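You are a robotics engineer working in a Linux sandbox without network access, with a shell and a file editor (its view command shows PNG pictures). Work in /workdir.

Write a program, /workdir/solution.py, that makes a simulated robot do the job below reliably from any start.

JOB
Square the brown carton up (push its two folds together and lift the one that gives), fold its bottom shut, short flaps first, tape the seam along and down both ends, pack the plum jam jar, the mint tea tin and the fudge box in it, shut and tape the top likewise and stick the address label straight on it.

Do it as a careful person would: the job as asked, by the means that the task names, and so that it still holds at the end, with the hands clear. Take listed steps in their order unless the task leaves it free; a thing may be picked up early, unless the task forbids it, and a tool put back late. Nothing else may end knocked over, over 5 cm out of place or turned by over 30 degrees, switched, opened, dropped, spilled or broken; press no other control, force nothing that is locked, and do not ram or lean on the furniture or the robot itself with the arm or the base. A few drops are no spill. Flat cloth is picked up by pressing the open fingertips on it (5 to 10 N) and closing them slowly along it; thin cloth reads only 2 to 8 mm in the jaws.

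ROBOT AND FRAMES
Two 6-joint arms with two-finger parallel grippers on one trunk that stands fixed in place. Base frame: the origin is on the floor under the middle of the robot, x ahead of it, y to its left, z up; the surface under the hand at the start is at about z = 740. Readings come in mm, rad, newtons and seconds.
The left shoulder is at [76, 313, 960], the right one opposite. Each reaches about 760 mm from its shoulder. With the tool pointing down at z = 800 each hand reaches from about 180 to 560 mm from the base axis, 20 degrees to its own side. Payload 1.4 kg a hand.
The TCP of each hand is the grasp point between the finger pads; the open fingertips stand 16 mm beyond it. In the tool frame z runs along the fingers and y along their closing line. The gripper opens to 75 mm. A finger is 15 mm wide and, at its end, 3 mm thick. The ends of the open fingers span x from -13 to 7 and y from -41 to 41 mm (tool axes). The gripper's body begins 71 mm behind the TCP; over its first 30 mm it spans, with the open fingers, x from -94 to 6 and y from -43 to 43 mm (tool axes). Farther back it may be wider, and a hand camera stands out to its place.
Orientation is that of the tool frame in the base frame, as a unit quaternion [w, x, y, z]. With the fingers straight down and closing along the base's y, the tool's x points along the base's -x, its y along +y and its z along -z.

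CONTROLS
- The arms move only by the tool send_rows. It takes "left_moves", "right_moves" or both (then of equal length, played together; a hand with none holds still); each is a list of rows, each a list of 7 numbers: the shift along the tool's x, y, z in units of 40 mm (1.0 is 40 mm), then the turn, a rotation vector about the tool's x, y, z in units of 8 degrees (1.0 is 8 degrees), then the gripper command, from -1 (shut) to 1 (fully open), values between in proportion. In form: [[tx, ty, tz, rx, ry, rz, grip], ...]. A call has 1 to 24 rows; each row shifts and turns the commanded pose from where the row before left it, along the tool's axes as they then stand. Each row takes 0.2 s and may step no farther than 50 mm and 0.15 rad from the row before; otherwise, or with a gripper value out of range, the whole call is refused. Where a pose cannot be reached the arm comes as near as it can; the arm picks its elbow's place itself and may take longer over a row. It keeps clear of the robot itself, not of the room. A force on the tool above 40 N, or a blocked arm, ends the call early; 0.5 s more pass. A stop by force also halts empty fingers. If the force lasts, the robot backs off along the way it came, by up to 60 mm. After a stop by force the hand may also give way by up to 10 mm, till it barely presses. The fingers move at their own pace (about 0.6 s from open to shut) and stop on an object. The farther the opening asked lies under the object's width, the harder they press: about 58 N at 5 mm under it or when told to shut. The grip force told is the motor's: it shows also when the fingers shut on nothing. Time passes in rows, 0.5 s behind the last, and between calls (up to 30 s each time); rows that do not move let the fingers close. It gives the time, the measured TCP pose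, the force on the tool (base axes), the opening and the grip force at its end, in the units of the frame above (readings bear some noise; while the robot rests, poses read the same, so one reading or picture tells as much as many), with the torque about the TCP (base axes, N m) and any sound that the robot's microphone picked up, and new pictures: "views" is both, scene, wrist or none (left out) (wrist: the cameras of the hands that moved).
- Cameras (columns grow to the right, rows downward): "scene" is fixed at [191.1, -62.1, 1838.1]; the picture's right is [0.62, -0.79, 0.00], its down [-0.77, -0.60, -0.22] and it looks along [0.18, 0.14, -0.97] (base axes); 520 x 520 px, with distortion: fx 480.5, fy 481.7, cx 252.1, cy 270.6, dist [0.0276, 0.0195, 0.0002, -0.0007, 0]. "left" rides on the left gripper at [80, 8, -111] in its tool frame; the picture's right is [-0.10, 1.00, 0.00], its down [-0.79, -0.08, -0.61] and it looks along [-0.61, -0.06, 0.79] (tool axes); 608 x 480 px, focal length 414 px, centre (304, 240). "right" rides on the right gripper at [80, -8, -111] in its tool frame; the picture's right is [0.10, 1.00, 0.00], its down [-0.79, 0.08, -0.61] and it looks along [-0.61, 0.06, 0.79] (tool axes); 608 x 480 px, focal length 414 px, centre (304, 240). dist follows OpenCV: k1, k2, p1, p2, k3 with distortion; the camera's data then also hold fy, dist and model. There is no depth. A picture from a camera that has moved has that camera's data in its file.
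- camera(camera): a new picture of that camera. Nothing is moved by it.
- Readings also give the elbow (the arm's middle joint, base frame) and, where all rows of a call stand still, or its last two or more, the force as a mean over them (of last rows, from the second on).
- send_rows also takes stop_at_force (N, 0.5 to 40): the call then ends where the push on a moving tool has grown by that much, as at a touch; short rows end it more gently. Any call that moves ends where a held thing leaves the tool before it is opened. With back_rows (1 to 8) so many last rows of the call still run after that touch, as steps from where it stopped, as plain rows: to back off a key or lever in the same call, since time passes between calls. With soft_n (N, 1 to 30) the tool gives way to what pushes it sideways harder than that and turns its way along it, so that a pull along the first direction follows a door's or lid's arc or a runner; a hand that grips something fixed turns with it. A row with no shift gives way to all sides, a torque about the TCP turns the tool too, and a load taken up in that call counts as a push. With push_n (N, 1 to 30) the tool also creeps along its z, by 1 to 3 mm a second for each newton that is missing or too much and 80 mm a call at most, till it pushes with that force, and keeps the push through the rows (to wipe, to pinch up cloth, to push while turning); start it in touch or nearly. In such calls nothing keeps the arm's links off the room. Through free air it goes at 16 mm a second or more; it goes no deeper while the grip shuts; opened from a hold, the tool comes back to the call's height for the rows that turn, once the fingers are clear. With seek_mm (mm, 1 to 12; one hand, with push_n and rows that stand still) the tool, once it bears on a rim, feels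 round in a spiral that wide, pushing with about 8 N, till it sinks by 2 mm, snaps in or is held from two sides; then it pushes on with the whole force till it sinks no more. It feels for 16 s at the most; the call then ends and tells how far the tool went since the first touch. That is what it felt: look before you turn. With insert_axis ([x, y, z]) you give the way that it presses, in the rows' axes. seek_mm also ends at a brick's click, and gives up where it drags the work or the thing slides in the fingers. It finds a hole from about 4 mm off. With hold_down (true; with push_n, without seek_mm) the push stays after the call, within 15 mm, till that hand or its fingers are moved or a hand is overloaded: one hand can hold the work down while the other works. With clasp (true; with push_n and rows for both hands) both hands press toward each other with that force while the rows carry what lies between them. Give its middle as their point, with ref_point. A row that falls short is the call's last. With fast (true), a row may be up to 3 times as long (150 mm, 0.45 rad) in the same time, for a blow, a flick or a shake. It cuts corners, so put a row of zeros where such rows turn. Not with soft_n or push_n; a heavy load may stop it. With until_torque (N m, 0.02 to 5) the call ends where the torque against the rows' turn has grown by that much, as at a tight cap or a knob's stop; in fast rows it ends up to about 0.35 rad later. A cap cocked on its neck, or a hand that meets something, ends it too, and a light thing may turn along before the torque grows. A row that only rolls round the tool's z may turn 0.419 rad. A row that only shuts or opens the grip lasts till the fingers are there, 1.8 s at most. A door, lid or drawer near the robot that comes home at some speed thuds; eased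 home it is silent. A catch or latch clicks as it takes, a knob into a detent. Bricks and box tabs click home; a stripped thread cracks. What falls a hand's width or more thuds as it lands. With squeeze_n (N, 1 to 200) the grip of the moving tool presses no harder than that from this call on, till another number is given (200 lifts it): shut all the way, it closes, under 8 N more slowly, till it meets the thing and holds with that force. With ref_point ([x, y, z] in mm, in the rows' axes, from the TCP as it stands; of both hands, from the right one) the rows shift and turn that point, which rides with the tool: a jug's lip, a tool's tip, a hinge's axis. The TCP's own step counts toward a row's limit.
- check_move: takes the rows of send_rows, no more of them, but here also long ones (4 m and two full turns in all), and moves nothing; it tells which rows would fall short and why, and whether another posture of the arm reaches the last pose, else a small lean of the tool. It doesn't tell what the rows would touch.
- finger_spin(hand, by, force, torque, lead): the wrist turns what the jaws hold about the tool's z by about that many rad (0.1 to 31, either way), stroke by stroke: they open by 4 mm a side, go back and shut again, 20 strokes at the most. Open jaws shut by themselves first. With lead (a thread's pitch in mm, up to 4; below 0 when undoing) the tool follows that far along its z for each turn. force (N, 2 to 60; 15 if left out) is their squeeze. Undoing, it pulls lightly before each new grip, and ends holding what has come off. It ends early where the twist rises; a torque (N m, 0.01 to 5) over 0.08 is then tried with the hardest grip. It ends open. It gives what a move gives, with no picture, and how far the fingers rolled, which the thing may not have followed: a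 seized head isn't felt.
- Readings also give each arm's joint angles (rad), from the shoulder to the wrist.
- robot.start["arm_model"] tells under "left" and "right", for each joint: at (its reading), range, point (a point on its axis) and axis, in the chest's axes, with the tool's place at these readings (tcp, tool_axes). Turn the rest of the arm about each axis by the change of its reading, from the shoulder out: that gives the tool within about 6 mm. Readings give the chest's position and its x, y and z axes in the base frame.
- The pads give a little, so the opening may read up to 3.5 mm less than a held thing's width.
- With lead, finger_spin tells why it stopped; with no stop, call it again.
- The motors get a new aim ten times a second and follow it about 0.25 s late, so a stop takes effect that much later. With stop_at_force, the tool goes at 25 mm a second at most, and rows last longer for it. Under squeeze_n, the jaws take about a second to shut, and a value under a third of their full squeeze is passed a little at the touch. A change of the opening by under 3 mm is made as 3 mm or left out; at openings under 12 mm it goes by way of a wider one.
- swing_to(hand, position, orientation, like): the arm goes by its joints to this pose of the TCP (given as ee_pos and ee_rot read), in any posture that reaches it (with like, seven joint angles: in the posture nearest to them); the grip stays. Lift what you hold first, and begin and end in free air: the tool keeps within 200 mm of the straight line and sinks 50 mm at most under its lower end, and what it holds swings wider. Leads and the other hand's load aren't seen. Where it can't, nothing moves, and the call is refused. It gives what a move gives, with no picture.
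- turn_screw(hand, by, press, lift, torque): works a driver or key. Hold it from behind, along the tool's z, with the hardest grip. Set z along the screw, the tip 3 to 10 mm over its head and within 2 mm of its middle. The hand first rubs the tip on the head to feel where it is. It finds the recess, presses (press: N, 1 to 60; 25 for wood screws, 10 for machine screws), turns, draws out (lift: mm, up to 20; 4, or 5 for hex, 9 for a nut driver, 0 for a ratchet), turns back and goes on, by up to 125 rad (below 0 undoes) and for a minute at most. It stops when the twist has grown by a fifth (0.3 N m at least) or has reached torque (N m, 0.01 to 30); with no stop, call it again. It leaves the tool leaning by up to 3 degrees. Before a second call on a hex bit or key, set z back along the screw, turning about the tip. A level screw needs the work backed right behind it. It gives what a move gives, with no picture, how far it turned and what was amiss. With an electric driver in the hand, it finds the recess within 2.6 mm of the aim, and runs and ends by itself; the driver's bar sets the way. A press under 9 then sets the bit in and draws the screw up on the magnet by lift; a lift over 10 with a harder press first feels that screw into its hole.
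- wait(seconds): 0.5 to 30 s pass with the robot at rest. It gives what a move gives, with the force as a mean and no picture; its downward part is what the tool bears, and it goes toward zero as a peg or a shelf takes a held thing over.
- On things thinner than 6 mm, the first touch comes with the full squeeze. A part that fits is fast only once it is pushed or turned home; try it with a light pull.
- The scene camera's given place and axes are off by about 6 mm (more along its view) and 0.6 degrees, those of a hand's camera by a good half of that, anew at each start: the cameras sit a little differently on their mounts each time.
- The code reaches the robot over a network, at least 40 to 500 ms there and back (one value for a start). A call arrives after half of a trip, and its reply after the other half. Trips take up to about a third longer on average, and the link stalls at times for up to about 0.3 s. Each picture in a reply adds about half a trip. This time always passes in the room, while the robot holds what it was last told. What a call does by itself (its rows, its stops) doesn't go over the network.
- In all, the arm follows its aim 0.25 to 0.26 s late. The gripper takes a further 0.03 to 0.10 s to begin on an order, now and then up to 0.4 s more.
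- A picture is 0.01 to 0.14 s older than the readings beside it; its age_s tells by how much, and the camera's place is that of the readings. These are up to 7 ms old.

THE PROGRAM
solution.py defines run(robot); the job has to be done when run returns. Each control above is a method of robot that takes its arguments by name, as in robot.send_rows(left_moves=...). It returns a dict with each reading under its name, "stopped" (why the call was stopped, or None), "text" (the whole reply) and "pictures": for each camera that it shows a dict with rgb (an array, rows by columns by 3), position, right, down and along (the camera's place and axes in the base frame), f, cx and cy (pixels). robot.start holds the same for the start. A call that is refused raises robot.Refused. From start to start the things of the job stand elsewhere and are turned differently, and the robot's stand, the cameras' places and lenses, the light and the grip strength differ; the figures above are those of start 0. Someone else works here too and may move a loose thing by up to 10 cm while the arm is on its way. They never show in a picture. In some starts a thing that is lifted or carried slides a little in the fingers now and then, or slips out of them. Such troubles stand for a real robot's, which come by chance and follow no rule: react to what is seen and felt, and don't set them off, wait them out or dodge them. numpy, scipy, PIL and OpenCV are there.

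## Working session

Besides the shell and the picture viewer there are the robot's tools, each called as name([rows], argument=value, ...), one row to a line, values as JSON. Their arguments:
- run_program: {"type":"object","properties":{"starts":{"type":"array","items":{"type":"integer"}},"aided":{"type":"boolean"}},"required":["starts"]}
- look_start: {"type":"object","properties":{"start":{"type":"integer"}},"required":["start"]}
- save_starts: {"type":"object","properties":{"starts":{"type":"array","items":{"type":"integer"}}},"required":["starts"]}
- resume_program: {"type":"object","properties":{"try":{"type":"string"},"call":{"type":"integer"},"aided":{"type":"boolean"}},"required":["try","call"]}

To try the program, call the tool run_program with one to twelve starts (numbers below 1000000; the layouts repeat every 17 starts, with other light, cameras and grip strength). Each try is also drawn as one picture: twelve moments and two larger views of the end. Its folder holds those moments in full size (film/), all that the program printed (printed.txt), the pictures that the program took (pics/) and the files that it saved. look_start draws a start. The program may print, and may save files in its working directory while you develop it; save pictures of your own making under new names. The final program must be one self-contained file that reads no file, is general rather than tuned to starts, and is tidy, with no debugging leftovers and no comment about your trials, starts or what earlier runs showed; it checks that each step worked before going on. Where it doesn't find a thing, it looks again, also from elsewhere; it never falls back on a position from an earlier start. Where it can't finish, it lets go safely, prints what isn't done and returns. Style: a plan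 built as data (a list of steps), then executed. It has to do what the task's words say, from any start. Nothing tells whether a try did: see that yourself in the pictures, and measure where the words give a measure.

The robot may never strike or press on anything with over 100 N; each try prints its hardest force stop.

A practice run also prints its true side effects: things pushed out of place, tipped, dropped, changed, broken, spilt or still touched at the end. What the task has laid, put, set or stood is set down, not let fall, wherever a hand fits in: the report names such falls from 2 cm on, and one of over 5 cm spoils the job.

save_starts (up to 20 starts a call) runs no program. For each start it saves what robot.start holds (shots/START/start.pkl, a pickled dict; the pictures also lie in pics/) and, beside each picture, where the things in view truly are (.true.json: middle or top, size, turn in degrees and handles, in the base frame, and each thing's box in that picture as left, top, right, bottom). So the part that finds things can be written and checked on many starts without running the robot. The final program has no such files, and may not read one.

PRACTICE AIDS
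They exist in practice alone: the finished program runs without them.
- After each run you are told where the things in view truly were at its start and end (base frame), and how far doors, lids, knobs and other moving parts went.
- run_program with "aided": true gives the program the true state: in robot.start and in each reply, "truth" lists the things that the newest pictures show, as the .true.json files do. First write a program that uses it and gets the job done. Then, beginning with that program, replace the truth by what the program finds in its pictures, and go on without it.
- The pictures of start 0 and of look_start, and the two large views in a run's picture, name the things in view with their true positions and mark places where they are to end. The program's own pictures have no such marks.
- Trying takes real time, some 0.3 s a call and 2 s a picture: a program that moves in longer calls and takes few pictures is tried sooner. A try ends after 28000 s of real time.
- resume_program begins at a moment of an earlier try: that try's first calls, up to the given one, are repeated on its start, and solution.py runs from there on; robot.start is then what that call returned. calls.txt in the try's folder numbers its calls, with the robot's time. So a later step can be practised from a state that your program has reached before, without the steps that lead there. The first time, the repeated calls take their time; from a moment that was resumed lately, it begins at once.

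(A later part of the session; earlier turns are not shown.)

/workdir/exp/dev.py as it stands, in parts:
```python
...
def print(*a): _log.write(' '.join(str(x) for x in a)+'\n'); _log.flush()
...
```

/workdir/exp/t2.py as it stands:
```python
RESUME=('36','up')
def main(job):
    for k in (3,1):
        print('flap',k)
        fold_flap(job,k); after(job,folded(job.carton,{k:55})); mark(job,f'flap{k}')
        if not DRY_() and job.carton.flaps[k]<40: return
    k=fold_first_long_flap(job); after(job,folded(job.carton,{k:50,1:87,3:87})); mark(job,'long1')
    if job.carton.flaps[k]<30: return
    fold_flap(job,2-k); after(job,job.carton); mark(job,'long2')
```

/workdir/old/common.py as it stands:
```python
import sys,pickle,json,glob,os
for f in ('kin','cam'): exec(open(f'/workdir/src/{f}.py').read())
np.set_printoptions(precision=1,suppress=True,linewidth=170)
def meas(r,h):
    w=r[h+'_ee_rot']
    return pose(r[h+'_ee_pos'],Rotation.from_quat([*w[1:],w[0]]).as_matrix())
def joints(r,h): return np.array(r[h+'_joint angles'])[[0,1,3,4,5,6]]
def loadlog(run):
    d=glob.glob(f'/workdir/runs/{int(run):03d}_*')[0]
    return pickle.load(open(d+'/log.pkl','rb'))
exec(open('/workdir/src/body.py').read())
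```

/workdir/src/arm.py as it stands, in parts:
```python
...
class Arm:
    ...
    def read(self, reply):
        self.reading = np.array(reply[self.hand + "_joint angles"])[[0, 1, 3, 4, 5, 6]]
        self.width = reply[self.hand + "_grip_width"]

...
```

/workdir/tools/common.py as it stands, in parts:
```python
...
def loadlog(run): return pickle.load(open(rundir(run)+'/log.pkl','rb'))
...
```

```bash
cd /workdir && cat src/kin.py exp/dev.py exp/aid.py tools/b tools/dry tools/common.py tools/last tools/build.sh
```

```text
import contextlib
import itertools

import cv2
import numpy as np
from scipy.optimize import least_squares
from scipy.spatial.transform import Rotation

# ---------------------------------------------------------------- geometry (mm, degrees)

X, Y, Z = np.eye(3)
HANDS = ("left", "right")
OTHER = {"left": "right", "right": "left"}
FINGERS_DOWN = np.diag([-1.0, 1.0, -1.0])


class Failed(Exception):
    """A step could not be done."""


class Blocked(Failed):
    """No free way was found; nothing has moved."""


def vec(*a):
    return np.array(a, float)


def norm(v):
    return np.linalg.norm(v, axis=-1)


def unit(v):
    v = np.asarray(v, float)
    return v / norm(v)[..., None]


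def sin(deg):
    return np.sin(np.radians(deg))


def cos(deg):
    return np.cos(np.radians(deg))


def bearing(v):
    return np.degrees(np.arctan2(v[1], v[0]))


def wrap(deg, period=360.0):
    return (deg + period / 2) % period - period / 2


def about(k, rad):
    """Rotation matrices about the k-th axis."""
    c, s = np.cos(rad), np.sin(rad)
    i, j = (k + 1) % 3, (k + 2) % 3
    R = np.zeros(np.shape(rad) + (3, 3))
    R[..., k, k] = 1
    R[..., i, i] = R[..., j, j] = c
    R[..., i, j], R[..., j, i] = -s, s
    return R


def rx(deg):
    return about(0, np.radians(deg))


def ry(deg):
    return about(1, np.radians(deg))


def rz(deg):
    return about(2, np.radians(deg))


def rotvec(R):
    return np.degrees(Rotation.from_matrix(R).as_rotvec())


def from_rotvec(deg):
    return Rotation.from_rotvec(np.radians(deg)).as_matrix()


def pose(p=(0, 0, 0), R=np.eye(3)):
    p = np.asarray(p, float)
    T = np.zeros(np.broadcast_shapes(p.shape[:-1], R.shape[:-2]) + (4, 4))
    T[..., :3, :3], T[..., :3, 3], T[..., 3, 3] = R, p, 1
    return T


def flat(x, y, yaw=0.0, z=0.0):
    return pose(np.stack(np.broadcast_arrays(x, y, z), -1), rz(yaw))


def inv(T):
    return np.linalg.inv(T)


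def apply(T, p):
    return np.asarray(p, float) @ T[:3, :3].T + T[:3, 3]


def shifted(T, d):
    return pose(T[..., :3, 3] + d, T[..., :3, :3])


def blend(A, B, s):
    return pose(A[:3, 3] * (1 - s) + B[:3, 3] * s,
                A[:3, :3] @ from_rotvec(s * rotvec(A[:3, :3].T @ B[:3, :3])))


def gap(A, B):
    """Distance and angle between two poses."""
    return norm(A[:3, 3] - B[:3, 3]), norm(rotvec(A[:3, :3].T @ B[:3, :3]))


def turned(R):
    return pose((0, 0, 0), R)


def axes_zx(z, x):
    z = unit(z)
    x = unit(x - z * np.sum(x * z, -1, keepdims=True))
    return np.stack([x, np.cross(z, x), z], -1)


def down(yaw=0.0, lean=0.0, roll=0.0):
    """Fingers down; lean swings the tips towards yaw, roll turns the hand about its fingers."""
    return rz(yaw) @ ry(-np.asarray(lean)) @ rz(roll) @ FINGERS_DOWN


def grid(*values):
    """All combinations of the values, one array for each."""
    return np.array(list(itertools.product(*values)), float).T


# ---------------------------------------------------------------- arm model (joints in rad)

SIDE = {"left": -1.0, "right": 1.0}
LOW = vec(-2.583, -1.536, 0.035, -1.536, 0.035, -2.059)
HIGH = vec(3.019, 2.059, 3.054, 1.536, 3.107, 2.059)
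STIFFNESS = vec(80, 80, 80, 10, 10, 10)
UPPER, FORE, FORE_UP, WRIST, REACH, CRANK = 264.0, 245.0, 60.0, 74.0, 166.3, 44.0
TOOL_AT_ZERO = np.column_stack([-Z, Y, X])
BASE_SHIFT = {hand: np.zeros(3) for hand in HANDS}  # set by the calibration


def arm_base(hand):
    return vec(60.0, -300.0 * SIDE[hand], 960.0) + BASE_SHIFT[hand]


def chain(hand, q):
    """Tool pose, a point on each joint's axis, and each axis."""
    s, q = SIDE[hand], np.moveaxis(q, -1, 0)
    R1 = about(2, s * q[0])
    shoulder = arm_base(hand) + R1 @ (20.0 * X)
    elbow = shoulder + R1 @ about(1, q[1]) @ (UPPER * Z)
    pitch = q[1] + q[2] - np.pi / 2
    wrist = elbow + R1 @ about(1, pitch) @ vec(FORE, 0, FORE_UP)
    R4 = R1 @ about(1, pitch + q[3])
    centre = wrist + R4 @ (WRIST * X)
    R = R4 @ about(2, -s * (q[4] - np.pi / 2)) @ about(0, s * q[5]) @ TOOL_AT_ZERO
    across = R1[..., 1]
    points = np.stack([0 * centre + arm_base(hand), shoulder, elbow, wrist, centre, centre], -2)
    axes = np.stack([s * R1[..., 2], across, across, across, -s * R4[..., 2], s * R[..., 2]], -2)
    return pose(centre + R @ vec(CRANK, 0, REACH), R), points, axes


def fk(hand, q):
    return chain(hand, q)[0]


def ik(hand, T):
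    """Joint angles of the elbow-up posture; beyond reach the elbow comes out straight."""
    s, R = SIDE[hand], T[..., :3, :3]
    w = T[..., :3, 3] - R @ vec(CRANK, 0, REACH) - arm_base(hand)
    a = np.arctan2(w[..., 1], w[..., 0])
    M = about(2, -a) @ R @ TOOL_AT_ZERO.T
    pitch = np.arctan2(-M[..., 2, 0], M[..., 0, 0])
    pitch = pitch + 2 * np.pi * (pitch < -np.pi / 2)
    r = norm(w[..., :2]) - 20.0 - WRIST * np.cos(pitch)
    h = w[..., 2] + WRIST * np.sin(pitch)
    d, fore = np.hypot(r, h), np.hypot(FORE, FORE_UP)
    q2 = np.arctan2(r, h) - np.arccos(np.clip((UPPER**2 + d * d - fore**2) / (2 * UPPER * d), -1, 1))
    q3 = np.arccos(np.clip((d * d - UPPER**2 - fore**2) / (2 * UPPER * fore), -1, 1)) + np.arctan2(FORE_UP, FORE)
    return np.stack([s * a, q2, q3, pitch - q2 - q3 + np.pi / 2,
                     np.pi / 2 - s * np.arcsin(np.clip(M[..., 1, 0], -1, 1)),
                     s * np.arctan2(-M[..., 1, 2], M[..., 1, 1])], -1)


def margin(q):
    """How far the joints stand inside their ranges and the arm's stretch."""
    return np.minimum(np.minimum(q - LOW, HIGH - q).min(-1), q[..., 2] - 0.45)


def torques(hand, q, force, point):
    _, p, a = chain(hand, q)
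    lever = (np.asarray(point)[..., None, :] - p) / 1000.0
    return np.sum(a * np.cross(lever, np.asarray(force)[..., None, :]), -1)


def give(hand, T, direction):
    """By how many mm the fingertips yield to a newton."""
    return 1000 * np.sum(torques(hand, ik(hand, T), direction, T[..., :3, 3]) ** 2 / STIFFNESS, -1)


def loaded(hand, T, force, point=(-3.0, 0.0, 16.0)):
    """The aim with which the soft arm stands at T while it exerts force at a point of the tool."""
    q = ik(hand, T)
    return fk(hand, q + torques(hand, q, force, T[..., :3, :3] @ point + T[..., :3, 3]) / STIFFNESS)

# ================================================================ development only
import pickle, json, os, time, traceback
np.set_printoptions(precision=1,suppress=True,linewidth=170)
_log=open('out.txt','w')
def print(*a): _log.write(' '.join(str(x) for x in a)+'\n'); _log.flush()
RESUME=None
_tr=open('trace.txt','w')
class Spy:
    def __init__(s,robot,n): s.robot=robot; s.start=robot.start; s.n=n; s.log=[]; s.Refused=robot.Refused; s.last=robot.start
    def __getattr__(s,name):
        def f(**kw):
            r=getattr(s.robot,name)(**kw); s.n+=1; s.last=r
            s.log.append(dict(n=s.n,name=name,r={k:v for k,v in r.items() if k!='pictures'}))
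            if 'left_joint angles' in r and s.job:
                import sys; fr=sys._getframe(1)
                while fr.f_code.co_name in('call','move','grip','ease','<dictcomp>'): fr=fr.f_back
                o=f'{s.n} {fr.f_code.co_name}:{fr.f_lineno} t{r["time_s"]:.0f}'
                for h,a in s.job.arms.items():
                    a.read(r)
                    if h+'_moves' in kw or kw.get('hand')==h or name=='wait': o+=f' {h[0]} {apply(a.pose,TOE)} F{a.effort(TOE)} w{a.width:.0f}'
                s.log[-1]['order']={h:(ik(h,a.command),a.heading.copy(),ik(h,a.aim)-a.offset) for h,a in s.job.arms.items()}
                _tr.write(' '.join(o.split())+'\n'); _tr.flush()
            if r.get('stopped'): print('  STOP',s.n,r['stopped'][:150])
            for l in r.get('text','').split('\n')[1:]:
                if ':' not in l[:50] and l.strip() or 'sound' in l or 'heard' in l: print('  NOTE',s.n,l[:150])
            return r
        return f
class _P(pickle.Pickler):
    def reducer_override(s,o):
        if isinstance(o,type) and globals().get(o.__name__) is o and o.__module__==Spy.__module__: return (_cls,(o.__name__,))
        return NotImplemented
    def persistent_id(s,o): return '_cls' if o is _cls else None
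def _cls(n): return globals()[n]
class _U(pickle.Unpickler):
    def persistent_load(s,p): return _cls
def mark(job,name):
    d=dict(job.__dict__); d.pop('robot'); d['_base']=dict(BASE_SHIFT)
    with open(f'state_{name}.pkl','wb') as f: _P(f).dump((job.robot.n,d))
    print('== mark',name,'call',job.robot.n,'t',[e['r']['time_s'] for e in [{'r':{'time_s':0}}]+job.robot.log if 'time_s' in e['r']][-1],'real %.0f'%(time.time()-_t0))
def _rundir(run):
    import glob
    n,_,s=str(run).partition('_')
    return glob.glob(f'/workdir/runs/{int(n):03d}_'+(f'start{s}' if s else '*'))[0]
def load_state(run,name):
    return _U(open(_rundir(run)+f'/state_{name}.pkl','rb')).load()
_t0=time.time()
def show(job,*hs):
    for h in hs or HANDS:
        a=job.arms[h]; print('  ',job.robot.n,h[0],'tip',a.tip,'e',a.pose[:3,3]-a.aim[:3,3],rotvec(a.pose[:3,:3]@a.aim[:3,:3].T),'F',a.effort(),'w',a.width)
def truth(job,cam='scene'):
    return {t['name']:t for t in job.call('camera',camera=cam).get('truth',[])}
def angles(t):
    o=[]
    for n,e in t.items():
        if n=='brown carton': o.append('C%s y%s t%s'%([int(x) for x in e['centre']],e['yaw'],e['tilt']))
        elif n.startswith('brown carton') and 'now' in e and (abs(e['now'])>3 or 'wall' in n) and n[13:]!='back wall': o.append(''.join(w[0] for w in n.split()[2:])+'=%d'%e['now'])
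    print('     A',' '.join(sorted(o)))
def run(robot):
    job=JOB(robot); job.robot=Spy(robot,0); job.robot.job=job
    if RESUME:
        job.robot.n,d=load_state(*RESUME); job.__dict__.update(d); BASE_SHIFT.update(d['_base'])
        for a in job.arms.values(): a.__dict__.setdefault('weight',UNLOADED)
    try: main(job)
    except Exception: print(traceback.format_exc()[-900:])
    finally: pickle.dump(job.robot.log,open('log.pkl','wb'))
JOB=Body
def step(f,job,*a):
    try: return f(job,*a)
    except Failed as e:
        if not globals().get('DRY'): raise
        print('# dry',f.__name__,e)

# ---- truth stand-ins
def all_truth(job):
    t={}
    for e in job.robot.log:
        for x in e['r'].get('truth',[]): t[x['name']]=x
    return t
def true_carton(t,old=None):
    W=['front','right','back','left']; fl=np.zeros(8) if old is None else old[1].copy(); sh=2.0 if old is None else old[0]; A=[];B=[]
    for n,e in t.items():
        w=n.split()[2:]
        if not n.startswith('brown carton') or 'now' not in e: continue
        if w[1]=='wall': sh=180-e['now'] if w[0]=='back' else e['now']
        else: fl[W.index(w[0])+4*(w[1]=='top')]=e['now']
    S=Carton(np.eye(4),sh,fl).shapes()
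    for n,e in t.items():
        w=n.split()[2:]
        if not n.startswith('brown carton') or w==['inside']: continue
        k=0 if not w else W.index(w[0])+{'wall':0,'bottom':4,'top':8}[w[1]]
        A.append(S[k].T[:3,3]); B.append(e['centre'])
        if 'axis' in e and k>3: A.append(Carton(np.eye(4),sh,fl).frames()[k,:3,3]); B.append(e['pivot'])
    A,B=np.array(A),np.array(B,float); R=Rotation.align_vectors(B-B.mean(0),A-A.mean(0))[0].as_matrix()
    return pose(B.mean(0)-R@A.mean(0),R),sh,fl
def peek(job,cams=('scene',),say=True):
    if globals().get('DRY'): return job.carton
    t={}
    for c in cams: t.update(truth(job,c))
    T,sh,fl=true_carton(t,getattr(job,'_tc',None)); job._tc=(sh,fl)
    if T[2,2]<-0.7: T,sh,fl=T@turned(rx(180)),180-sh,fl[[6,5,4,7,2,1,0,3]]
    if say: print('  ',job.robot.n,'T',T[:3,3],'z',(T[:3,2]*100).round(),'x',(T[:3,0]*100).round(),'sh',sh,'fl',fl.astype(int))
    return Carton(T,sh,fl)
def true_things(job):
    t={x['name']:x for x in job.robot.start['truth']}; t.update(all_truth(job))
    F=lambda n:flat(*t[n]['centre'][:2],t[n]['yaw'])
    job.things.pop('unexplored',None)
    job.things['feeder']=[standing(F('label feeder'),(120,118,75)),standing(F('address label'),(76,114,8),810)]
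    job.things['tray']=[standing(F('gift tray'),(200,170,12))]
    for n in ('plum jam jar','mint tea tin','fudge box'): job.things[n]=[standing(F(n),t[n]['size'],744)]
    job.things['gun']=[standing(F('blue tape gun'),(307,125,58))]
    P=job.points; P=P[(P[:,2]>830)&(P[:,2]<1010)&(P[:,0]<900)&(np.abs(P[:,1])<500)&(P[:,0]>560)]
    best=max((np.linalg.lstsq(np.c_[P[k,1:],np.ones(3)],P[k,0],rcond=None)[0] for k in job.rng.integers(len(P),size=(200,3))),key=lambda c:np.sum(np.abs(np.c_[P[:,1:],np.ones(len(P))]@c-P[:,0])<3))
    P=P[np.abs(np.c_[P[:,1:],np.ones(len(P))]@best-P[:,0])<3]
    R=axes_zx(vec(1,-best[0],-best[1]),-Z); c=P.mean(0); y=P@R[:,1]; c=c+R[:,1]*((y.min()+y.max())/2-c@R[:,1]); c=c+R[:,0]*(872-c[2])/R[2,0]
    job.things['leaflet']=[Box(pose(c+R[:,2]*40,R),(310,460,80))]
    print('leaflet',c,R[:,2]*100,np.ptp(y)); job.t0=t
def see(job,*a,dry=None):
    job.carton=dry if dry and globals().get('DRY') else peek(job,*a); job.things['carton']=job.carton.shapes()
def watch(job): peek(job)
Body.watch=watch
def true_gun(job,cam='right'):
    if globals().get('DRY'): return job.gun
    t=truth(job,cam).get('blue tape gun'); print('   gun',t and {k:v for k,v in t.items() if k not in('name','size')})
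    return t and vec(*t['handles'][0][:2],t['yaw'])
TABLE10=np.array([(265,-700),(265,190),(500,600),(1000,600),(1000,-700)],'f4')
DRY_=lambda: globals().get('DRY')
def gunshow(job):
    a=job.arms['right']; G=a.pose@inv(TAPING_GRASP); print('  ',job.robot.n,'h',G[:3,3],'c',apply(G,(93.5,16,0)),'r',apply(G,ROLLER),'F',a.effort(apply(inv(TAPING_GRASP),ROLLER)),'trim',a.trim*57,'W %.1f'%a.weight[0]); return G
def after(job,dry): see(job,('scene','left','right'),dry=dry)
def relshow(job,hand,k,opening):
    if DRY_(): return
    c=peek(job,say=False); a=job.arms[hand]; E=apply(a.pose,finger_edges(opening)[0]); W=c.frames()[k]
    P=apply(inv(c.frames()[4+k]),E); toe=P[E[:,2].argmin()]
    print('   fl %.0f sh %.1f box'%(c.flaps[k],c.shear),apply(inv(job.carton.frames()[k]),W[:3,3])[:2],'toe',toe[1:],'F',a.effort(TOE)@W[:3,:3],'tilt %.1f'%np.degrees(np.arccos(c.T[2,2])),'legs',c.flaps[[4,6]])
#!/bin/bash
cd /workdir; cat $(cat src/ORDER) exp/dev.py exp/aid.py $1 > solution.py; python3 tools/dry ${2:-4}
#!/usr/bin/env python3
# dry run of solution.py against a robot that goes where it is told
import os,sys,pickle,glob,numpy as np
if sys.argv[1]=='no': compile(open('/workdir/solution.py').read(),'s','exec'); sys.exit()
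os.makedirs('/tmp/dry',exist_ok=True); os.chdir('/tmp/dry')
g={'__name__':'sol'}; exec(compile(open('/workdir/solution.py').read(),'solution.py','exec'),g)
class Fake:
    class Refused(Exception): pass
    def __init__(s):
        s.start=pickle.load(open(f'/workdir/shots/{sys.argv[1]}/start.pkl','rb')); s.truth=[]
        if g['RESUME']:
            n=g['load_state'](*g['RESUME'])[0]; print('resume',os.path.basename(g['_rundir'](g['RESUME'][0])),'call',n)
    def __getattr__(s,n):
        def f(**kw):
            r=dict(s.start); r['stopped']=None; r['text']=''
            for k,rows in kw.items():
                if k.endswith('_moves'):
                    a=np.array(rows); assert len(a)<=24
                    if np.linalg.norm(a[:,:3],axis=1).max()>1.25 or np.linalg.norm(a[:,3:6],axis=1).max()>1.07: print('row too long',np.linalg.norm(a[:,:3],axis=1).max(),np.linalg.norm(a[:,3:6],axis=1).max())
            for h,a in J[0].arms.items():
                q=g['ik'](h,a.aim)-a.offset
                if n=='swing_to' and kw['hand']==h: q=np.delete(kw['like'],2)
                r[h+'_joint angles']=np.insert(q,2,0); r[h+'_grip_width']=a.opening
            return r
        return f
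J=[]; m=g['main']
def main(job): J.append(job); m(job)
g['main']=main; g['DRY']=True
g['run'](Fake())
L=open('out.txt').read().split('\n')
t=[i for i,l in enumerate(L) if 'Traceback' in l or l.startswith('  File')]
print('\n'.join([l for l in L if l.startswith('#')]+(L[t[0]:][-9:] if t else [])))
import sys,pickle,json,glob,os,time
_src=''.join(open('/workdir/'+f).read() for f in open('/workdir/src/ORDER').read().split())
exec(_src)
np.set_printoptions(precision=1,suppress=True,linewidth=170)
def meas(r,h):
    w=r[h+'_ee_rot']
    return pose(r[h+'_ee_pos'],Rotation.from_quat([*w[1:],w[0]]).as_matrix())
def joints(r,h): return np.array(r[h+'_joint angles'])[[0,1,3,4,5,6]]
def rundir(run):
    run=str(run); n,_,s=run.partition('_')
    return glob.glob(f'/workdir/runs/{int(n):03d}_'+(f'start{s}' if s else '*'))[0]
def loadlog(run): return pickle.load(open(rundir(run)+'/log.pkl','rb'))
def _cls(n): return globals()[n]
class _U(pickle.Unpickler):
    def persistent_load(s,p): return _cls
def load_state(run,name):
    d=_U(open(rundir(run)+f'/state_{name}.pkl','rb')).load()[1]
    BASE_SHIFT.update(d.get('_base',{h:np.zeros(3) for h in HANDS}))
    for v in d.get('views',[]):
        if not hasattr(v,'held'): v.held=inv(fk(v.hand,v.reading))@v.told; v.covers=[]
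    return d
TRUTH=pickle.load(open('/workdir/tools/truth.pkl','rb'))
def offline(run,name):
    job=Body.__new__(Body); job.__dict__.update(load_state(run,name)); job.worth=0
    for a in job.arms.values(): a.__dict__.setdefault('weight',UNLOADED)
    job.table=np.array([(265,-700),(265,190),(500,600),(1000,600),(1000,-700)],'f4')
    return job
#!/bin/bash
ls -d /workdir/runs/* | tail -1
#!/bin/bash
# usage: build.sh file1 file2 ... -> solution.py
cat "$@" > /workdir/solution.py
python3 -m py_compile /workdir/solution.py && echo built
```

```bash
cd /workdir && cat src/gun.py src/turn.py src/fit.py src/survey.py src/cam.py; cat /tmp/t2.py
```

```text
# ---------------------------------------------------------------- the tape gun

# The gun's frame: origin in the handle's middle, x towards the roll, y to its upper side, z up as it lies.
ROLL, ROLLER = vec(119.5, 22.5, 0), vec(229, -41.5, 0)
ROLL_RADIUS, ROLLER_RADIUS, GUN_LEVEL = 55.0, 12.5, TABLE + 29
GUN_WEIGHT, GUN_MIDDLE = 4.0, vec(110, 0, -5)
GUN_BALLS = np.array([(x, 0, 0, 14) for x in range(-48, 60, 20)]
                     + [(*(ROLL + p), 15) for z in (-14, 14) for p in circle(40, z, 10)]
                     + [(*(ROLLER + (x, y, z)), 12) for x, y in ((0, 0), (-8, 18), (-35, 12), (-65, 16)) for z in (-17, 17)])
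TAPING_GRASP = pose((38, 0, -6), down(0, 10, 180))
SHIFTING_GRASPS = pose((22, 0, -4), down(0, np.arange(20, 51, 10)))


def lying_gun(place):
    return flat(*place, GUN_LEVEL)


def pick_and_place(starts, ends, lift):
    """Hand poses for moving a thing: before the grasp, at it, lifted, over the goal, at it, and withdrawn."""
    return np.stack([starts @ pose(-60 * Z), starts, shifted(starts, lift * Z), shifted(ends, lift * Z), ends,
                     ends @ pose(-60 * Z)], -3)


def plan_gun_shift(job, start, goal):
    A, B = lying_gun(start), lying_gun(goal)
    way = np.vstack([placed(blend(A, B, s), GUN_BALLS) for s in np.linspace(0.25, 1, 4)])
    if clearance(way, job.shapes(("gun", "table"))) < 12:
        raise Failed("no room for the tape gun")
    job.need_table(*apply(B, [ROLL + 30 * X, ROLL - 50 * Y, ROLL - 50 * X, ROLLER]))
    return job.best("right", pick_and_place(A @ SHIFTING_GRASPS, B @ SHIFTING_GRASPS, 14), 55, but=("gun", "arm"), touching=("table",))


def plan_gun_grasp(job, place):
    T = lying_gun(place) @ TAPING_GRASP
    return job.best("right", np.array([[T @ pose(-60 * Z), T, shifted(T, 110 * Z)]]), 55, but=("gun", "arm"), touching=("table",))


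def gun_spot(job, home):
    """A place near the gun's own where it can be taken the other way round, as taping needs."""
    dx, dy, yaw = grid(range(-60, 101, 20), range(-120, 61, 20), range(20, 91, 10))
    spots = home + np.c_[dx, dy, yaw]
    grasps = lying_gun(spots.T) @ TAPING_GRASP
    cost = norm((spots - home) * (1, 1, 2)) / 400 - np.minimum(margin(ik("right", grasps)), 0.3) / 0.15
    return job.best_place(spots[np.argsort(cost)][:300], lambda spot: (plan_gun_grasp(job, spot), plan_gun_shift(job, home, spot)), 6)


def take_handle(job, above, T):
    job.travel("right", above, 55)
    job.ease(right=T)
    if not 15 < job.grip("right", 0) < 27:
        job.grip("right", 55)
        job.move(right=above)
        raise Failed("the fingers missed the tape gun's handle")
    job.arms["right"].weight = GUN_WEIGHT, apply(inv(T) @ lying_gun(job.gun), GUN_MIDDLE)


def leave_handle(job, T, place):
    job.move(step=8, hold=1, right=T)
    job.release("right", 55, T @ pose(-60 * Z))
    job.gun, job.things["gun"] = place, [Balls(placed(lying_gun(place), GUN_BALLS))]


def shift_gun(job, goal):
    path = plan_gun_shift(job, job.gun, goal)
    take_handle(job, *path[:2])
    job.move(step=12, turn=5, right=path[2:4])
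    leave_handle(job, path[4], goal)


def take_gun(job):
    path = plan_gun_grasp(job, job.gun)
    take_handle(job, *path[:2])
    del job.things["gun"]
    job.arms["right"].load = placed(inv(TAPING_GRASP), GUN_BALLS)
    job.move(step=15, hold=1, right=path[2])
    job.arms["right"].weigh()


def gun_at(seam, x, z, steep):
    """The gun with its roller at x along the seam and z over it, and its handle raised by steep."""
    R = ry(-np.asarray(steep, float)) @ np.column_stack([-X, Z, Y])
    return seam @ pose(np.stack(np.broadcast_arrays(x, 0, z), -1) - R @ ROLLER, R)

# ---------------------------------------------------------------- turning the carton

def upright(place, shut_below=False):
    """The frame of a carton that stands at place (x, y, yaw), on its open flaps or on its shut end."""
    return flat(*place, TABLE + (HALF_DEPTH[0] + BOARD if shut_below else FLAP_END))


def corners(carton):
    return np.vstack([apply(b.T, grid((-1, 1), (-1, 1), (-1, 1)).T * b.half) for b in carton.shapes()])


def tumbling(carton, goal, lifts):
    """The carton on its way to the goal, its lowest corner that high over the table."""
    way = [Carton(blend(carton.T, goal, s), carton.shear, carton.flaps) for s in np.linspace(0, 1, len(lifts))]
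    for c, lift in zip(way, lifts):
        c.T = shifted(c.T, (TABLE + lift - corners(c)[:, 2].min()) * Z)
    return way


def plan_standing_up(job, carton, place):
    way = tumbling(carton, upright(place), (0, 5, 15, 20, 20, 15, 0))
    for c in way[1:]:
        job.need_room(c.shapes(), 10)
    job.need_table(*corners(way[-1]))
    along, slant, side, first, last = grid((-35, 0, 35), range(-60, 61, 10), (0, 180), (-8, -16, -24), (-8, 0, 8, 14))
    cost = abs(along) / 100 + abs(slant) / 120 + abs(first) / 40 + abs(last) / 20
    grasp = pinches(along, slant, side)
    bends = np.outer((1, 0.6, 0.2, 0, 0, 0, 0), first) + np.outer((0, 0, 0, 0, 0.3, 0.7, 1), last)
    poses = [c.frames()[6] @ turned(rx(-b)) @ grasp for c, b in zip(way, bends)]
    poses[0] = pose((way[0].frames()[6] @ grasp)[:, :3, 3], poses[0][:, :3, :3])
    paths = np.stack([poses[0] @ pose(-60 * Z), *poses, poses[-1] @ pose(-60 * Z)], 1)
    walls = [c.shapes(but=(6,)) for c in (way[0], *way, way[-1])]
    return job.best_of(lambda hand: (hand, job.best(hand, paths, 40, cost, also=walls, but=("arm", "carton"))), zip(HANDS))


def stand_up(job, place):
    """Pinch the upper long flap of the bottom and stand the carton on its other end."""
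    hand, path = plan_standing_up(job, job.carton, place)
    job.park(OTHER[hand])
    job.travel(hand, path[0], 40)
    job.ease(**{hand: path[1]})
    if not 1 < job.grip(hand, 0) < 7:
        job.release(hand, 40, path[0])
        raise Failed("the fingers missed the flap")
    job.move(step=14, turn=4, hold=1, **{hand: path[2:-1]})
    job.release(hand, 30, path[-1])

# ---------------------------------------------------------------- fitting outlines to pictures

def edge_map(view):
    """For each pixel, the strength and (doubled) direction of the edge there."""
    lab = cv2.cvtColor(view.rgb.astype(np.float32) / 255, cv2.COLOR_RGB2LAB)
    lab = cv2.GaussianBlur(lab, (0, 0), 0.9)
    gx, gy = (cv2.Sobel(lab, -1, *d) / 8 for d in ((1, 0), (0, 1)))
    power = np.sum(gx * gx + gy * gy, -1)
    floor = (0.4 + 2 * np.median(np.sqrt(power))) ** 2
    turn = np.dstack([np.sum(gx * gx - gy * gy, -1), 2 * np.sum(gx * gy, -1)])
    edges = turn / (power + floor + 0.45 * np.sqrt(power * floor) + 1e-6)[..., None]
    ridge = np.sqrt(power / cv2.dilate(power + 1e-6, np.ones((5, 5))))
    return edges * (ridge * (view.free_mask() > 0))[..., None]


def loop(points):
    """The segments of a closed line."""
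    points = np.asarray(points, float)
    return np.stack([points, np.roll(points, -1, -2)], -2)


def rectangle(a, b, z=0.0):
    return np.array([(-a / 2, -b / 2, z), (a / 2, -b / 2, z), (a / 2, b / 2, z), (-a / 2, b / 2, z)])


def circle(radius, z=0.0, n=20):
    a = np.arange(n) * 360 / n
    return np.c_[radius * cos(a), radius * sin(a), np.full(n, z)]


def carried(T, points):
    """Points of a frame, for one pose or many."""
    points = np.asarray(points, float)
    moved = points.reshape(-1, 3) @ np.swapaxes(T[..., :3, :3], -1, -2) + T[..., None, :3, 3]
    return moved.reshape(T.shape[:-2] + points.shape)


def in_sight(view, points, covers):
    px = view.project(points).round().astype(int)
    h, w = view.rgb.shape[:2]
    seen = (apply(inv(view.T), points)[:, 2] > 40) & (px.min(1) > 2) & (px[:, 0] < w - 3) & (px[:, 1] < h - 3)
    seen[seen] = view.free_mask()[px[seen, 1], px[seen, 0]] > 0
    for shape in list(covers) + view.covers:
        seen &= ~shape.hides(points, view.T[:3, 3])
    return seen


def fit_outline(views, outline, guess, spread, covers=lambda x: (), rounds=14, tries=250):
    """The parameters for which outline's segments lie best on the pictures' edges, and how well (0 to 1)."""
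    rng, mean, cov = np.random.default_rng(1), np.array(guess, float), np.diag(np.square(spread))
    first = outline(mean[None])[0]
    count = (norm(first[:, 1] - first[:, 0]) / 7).astype(int) + 1
    which = np.repeat(np.arange(len(count)), count)
    along = np.concatenate([(np.arange(n) + 0.5) / n for n in count])[:, None]
    maps = [edge_map(v) for v in views]
    for n in range(rounds + 1):
        x = rng.multivariate_normal(mean, cov, tries * (4 if n == 0 else 1)) if n < rounds else mean[None]
        x[0] = mean
        ends = outline(x)[:, which]
        points = ends[..., 0, :] * (1 - along) + ends[..., 1, :] * along
        tangents = unit(ends[0, :, 1] - ends[0, :, 0])
        score, total, hiding = np.zeros(len(x)), 0, covers(mean)
        for view, edges in zip(views, maps):
            seen = in_sight(view, points[0], hiding)
            if seen.sum() < 3:
                continue
            px = view.project(points[:, seen]).astype(np.float32)
            d = view.project(points[0, seen] + tangents[seen]) - px[0]
            blur = np.clip(0.3 * np.median(px.std(0)), 0.6, 6.0)
            found = cv2.remap(cv2.GaussianBlur(edges, (0, 0), blur), px[..., 0], px[..., 1], cv2.INTER_LINEAR)
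            normal = np.c_[d[:, 1] ** 2 - d[:, 0] ** 2, -2 * d[:, 0] * d[:, 1]] / (np.sum(d * d, 1)[:, None] + 1e-9)
            score += np.sum(found * normal, (1, 2))
            total += seen.sum()
        if total < 10:
            return mean, 0.0
        score = score / total - 0.002 * np.sum(((x - guess) / spread) ** 2, 1) * (n < rounds)
        if n < rounds:
            best = x[np.argsort(-score)[:tries // 10]]
            cov = 0.75 * (best - best.mean(0)).T @ (best - best.mean(0)) / len(best) + 0.25 * cov
            mean = best.mean(0)
    return mean, score[0]

# ---------------------------------------------------------------- first look round

UNEXPLORED = [standing(flat(500, 0), (2000, 2000, 85)), standing(flat(800, 0), (420, 900, 275)),
              standing(flat(420, -630, -45), (230, 520, 275))]
SURVEY = [  # hand, target, distance, yaw, dip, roll
    ("left", (510, 370, 770), 380, 10, 55, 0),
    ("left", (520, 330, 770), 380, 40, 50, -60),
    ("left", (690, 100, 820), 430, -15, 25, 45),
    ("left", (700, 0, 850), 400, -45, 25, -50),
    ("left", (700, 0, 830), 480, -10, 40, 0),
    ("left", (430, 50, 745), 430, -40, 55, 0),
    ("left", (450, 50, 745), 400, -80, 50, 30),
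    ("left", (520, -150, 780), 450, -35, 35, -60),
    ("left", (700, -50, 850), 480, -30, 10, 70),
    ("left", (540, 330, 770), 360, -20, 50, 50),
    ("right", (420, -480, 760), 400, -25, 55, 0),
    ("right", (480, -330, 780), 370, -30, 50, 50),
    ("right", (500, -290, 790), 350, 20, 55, -50),
    ("right", (690, -100, 820), 430, 15, 25, -45),
    ("right", (700, 0, 850), 400, 45, 25, 50),
    ("right", (700, 0, 830), 480, 10, 40, 0),
    ("right", (430, 0, 745), 430, 40, 55, 0),
    ("right", (450, 0, 745), 400, 80, 50, -30),
    ("right", (700, 50, 850), 480, 30, 10, -70),
    ("right", (470, -400, 770), 380, 0, 45, 0),
]


def survey(job):
    job.things["unexplored"] = UNEXPLORED
    for hand in HANDS:
        job.swing(hand, job.arms[hand].q)
    job.views = [job.look_at(hand, vec(*target), *how) for hand, target, *how in SURVEY]
    job.points = calibrate(job.views, job.arms)

# ---------------------------------------------------------------- cameras


JAW_OUTLINE = ((8, 18, 3), (-12, 18, 3), (8, -52, 24), (-96, -52, 24))


class View:
    """One picture with the camera that took it."""

    def __init__(self, pic):
        self.rgb = np.asarray(pic["rgb"])
        self.K = np.array([[pic["f"], 0, pic["cx"]], [0, pic.get("fy", pic["f"]), pic["cy"]], [0, 0, 1.0]])
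        self.dist = np.array(pic.get("dist", np.zeros(5)), float)
        u, _, vt = np.linalg.svd(np.column_stack([pic["right"], pic["down"], pic["along"]]))
        self.T = pose(pic["position"], u @ vt)
        self.hand, self.covers = None, []

    def free_mask(self, pad=4.0):
        """255 where the hand's own gripper does not show."""
        mask = np.full(self.rgb.shape[:2], 255, np.uint8)
        if not self.hand:
            return mask
        for s in (1, -1):
            corners = [(x, s * (self.opening / 2 + y), z) for x, z, thick in JAW_OUTLINE for y in (-pad, thick + pad)]
            c = apply(inv(self.held), corners) + vec(0, -pad, 0)
            px = c[:, :2] / c[:, 2:] * self.K[0, 0] + self.K[:2, 2]
            cv2.fillConvexPoly(mask, cv2.convexHull(px.astype(np.int32)), 0)
        mask[-105:] = 0
        return mask

    def project(self, pts):
        c = apply(inv(self.T), pts)
        z = np.maximum(c[..., 2], 1.0)
        x, y = c[..., 0] / z, c[..., 1] / z
        k1, k2, p1, p2, k3 = self.dist
        r2 = np.minimum(x * x + y * y, 1.5)
        g = 1 + r2 * (k1 + r2 * (k2 + r2 * k3))
        xd = x * g + 2 * p1 * x * y + p2 * (r2 + 2 * x * x)
        yd = y * g + p1 * (r2 + 2 * y * y) + 2 * p2 * x * y
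        return np.stack([self.K[0, 0] * xd + self.K[0, 2] - 0.5, self.K[1, 1] * yd + self.K[1, 2] - 0.5], -1)

    def rays(self, px):
        px = np.asarray(px, float)
        n = cv2.undistortPoints((px + 0.5).reshape(-1, 1, 2), self.K, self.dist).reshape(px.shape)
        return np.concatenate([n, np.ones(px.shape[:-1] + (1,))], -1) @ self.T[:3, :3].T

    def on_level(self, px, z):
        d = self.rays(px)
        return self.T[:3, 3] + d * ((z - self.T[2, 3]) / d[..., 2])[..., None]

    def sample(self, pts, img=None, border=0):
        px = self.project(pts).astype(np.float32)
        return cv2.remap(self.rgb if img is None else img, px[..., 0], px[..., 1], cv2.INTER_LINEAR,
                         borderValue=border)
exec(open('/workdir/tools/common.py').read())
job=offline(36,'up'); c=folded(job.carton,{1:55,3:55})
for hand,k,low in itertools.product(HANDS,(0,2),(1,3)):
    job.worth=0; t=time.time(); H=OTHER[hand]
    try: hold=plan_span(job,H,c,k,low)
    except Failed as e: print(hand,k,low,'hold',e); continue
    print('P',hand,k,low,'hold %.2f %.1fs'%(job.worth,time.time()-t),'z',(hold[-1,:3,2]@c.T[:3,:3]*100).round(),'x',(hold[-1,:3,0]@c.T[:3,:3]*100).round(),apply(inv(c.T),hold[-1,:3,3]).round())
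    others=body(H,ik(H,hold[[0,2,5]]),OPEN).reshape(-1,4)
    for o in (0,30):
        job.worth=0; t=time.time()
        try: _,_,P,A=plan_fold(job,hand,o,c,k,others)
        except Failed as e: print('    ',o,e,'%.1fs'%(time.time()-t)); continue
        print('    ',o,'%.2f %.1fs'%(job.worth,time.time()-t),'z',(P[2,:3,2]@c.T[:3,:3]*100).round(),'x',(P[2,:3,0]@c.T[:3,:3]*100).round(),apply(inv(c.T),P[2,:3,3]).round())
```

View /workdir/pics/card.png

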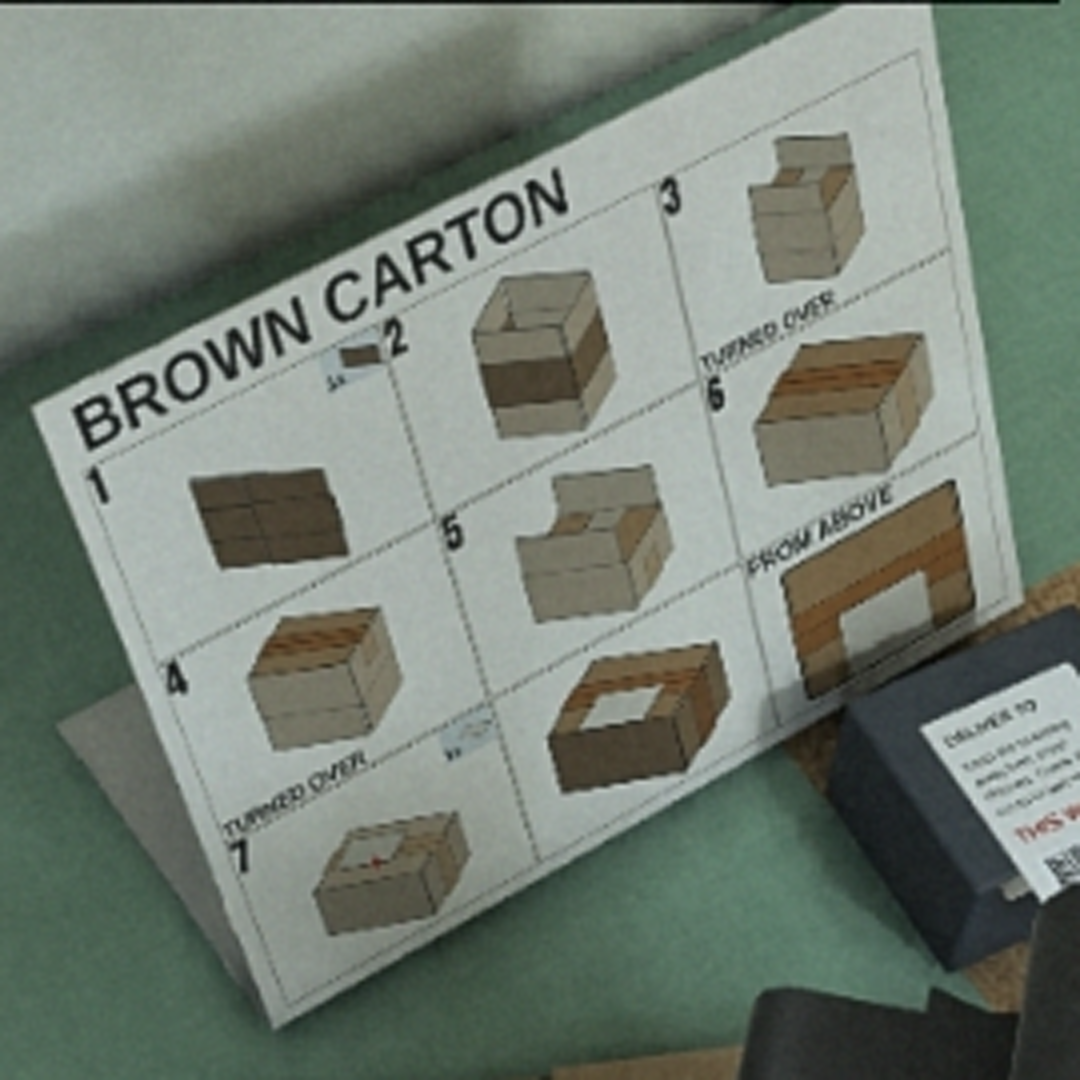

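```bash
cd /workdir && python3 - <<'E'
import pickle
exec(open('tools/common.py').read())
L=loadlog(43)
t={}
for e in L:
    for x in e['r'].get('truth',[]): t[x['name']]=x
for n in t:
    if 'right bottom' in n or 'gun' in n or 'tape' in n: print({k:v for k,v in t[n].items()})
print(list(t))
E
cat tools/sub.py; ls runs | tail -3
```

```text
{'name': 'brown carton right bottom flap', 'centre': [505.0, -25.0, 936.0], 'handles': [[471.0, -27.0, 954.0]], 'moves': 'turns', 'axis': [-0.67, -0.74, 0.0], 'pivot': [528.0, -45.0, 913.0], 'now': 53.1, 'shut_open': [90.0, 0.0]}
{'name': 'blue tape gun', 'centre': [473.0, -493.0, 769.0], 'size': [307.0, 125.0, 58.0], 'yaw': 1.0, 'tilt': 0, 'foot_top_z': [740.0, 798.0], 'handles': [[380.0, -511.0, 769.0]]}
['brown carton', 'plum jam jar', 'brown carton inside', 'mint tea tin', 'fudge box', 'address label', 'brown carton left bottom flap', 'brown carton left wall', 'brown carton back bottom flap', 'brown carton front bottom flap', 'label feeder', 'brown carton left top flap', 'brown carton back wall', 'brown carton right bottom flap', 'blue tape gun', 'brown carton right wall', 'brown carton front top flap', 'brown carton back top flap', 'brown carton right top flap']
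def sub(f,*pairs):
    f='/workdir/'+f; s=open(f).read()
    for a,b in zip(pairs[::2],pairs[1::2]):
        assert a in s,(f,a); s=s.replace(a,b)
    open(f,'w').write(s)
041_start10
042_start10
043_start10
```

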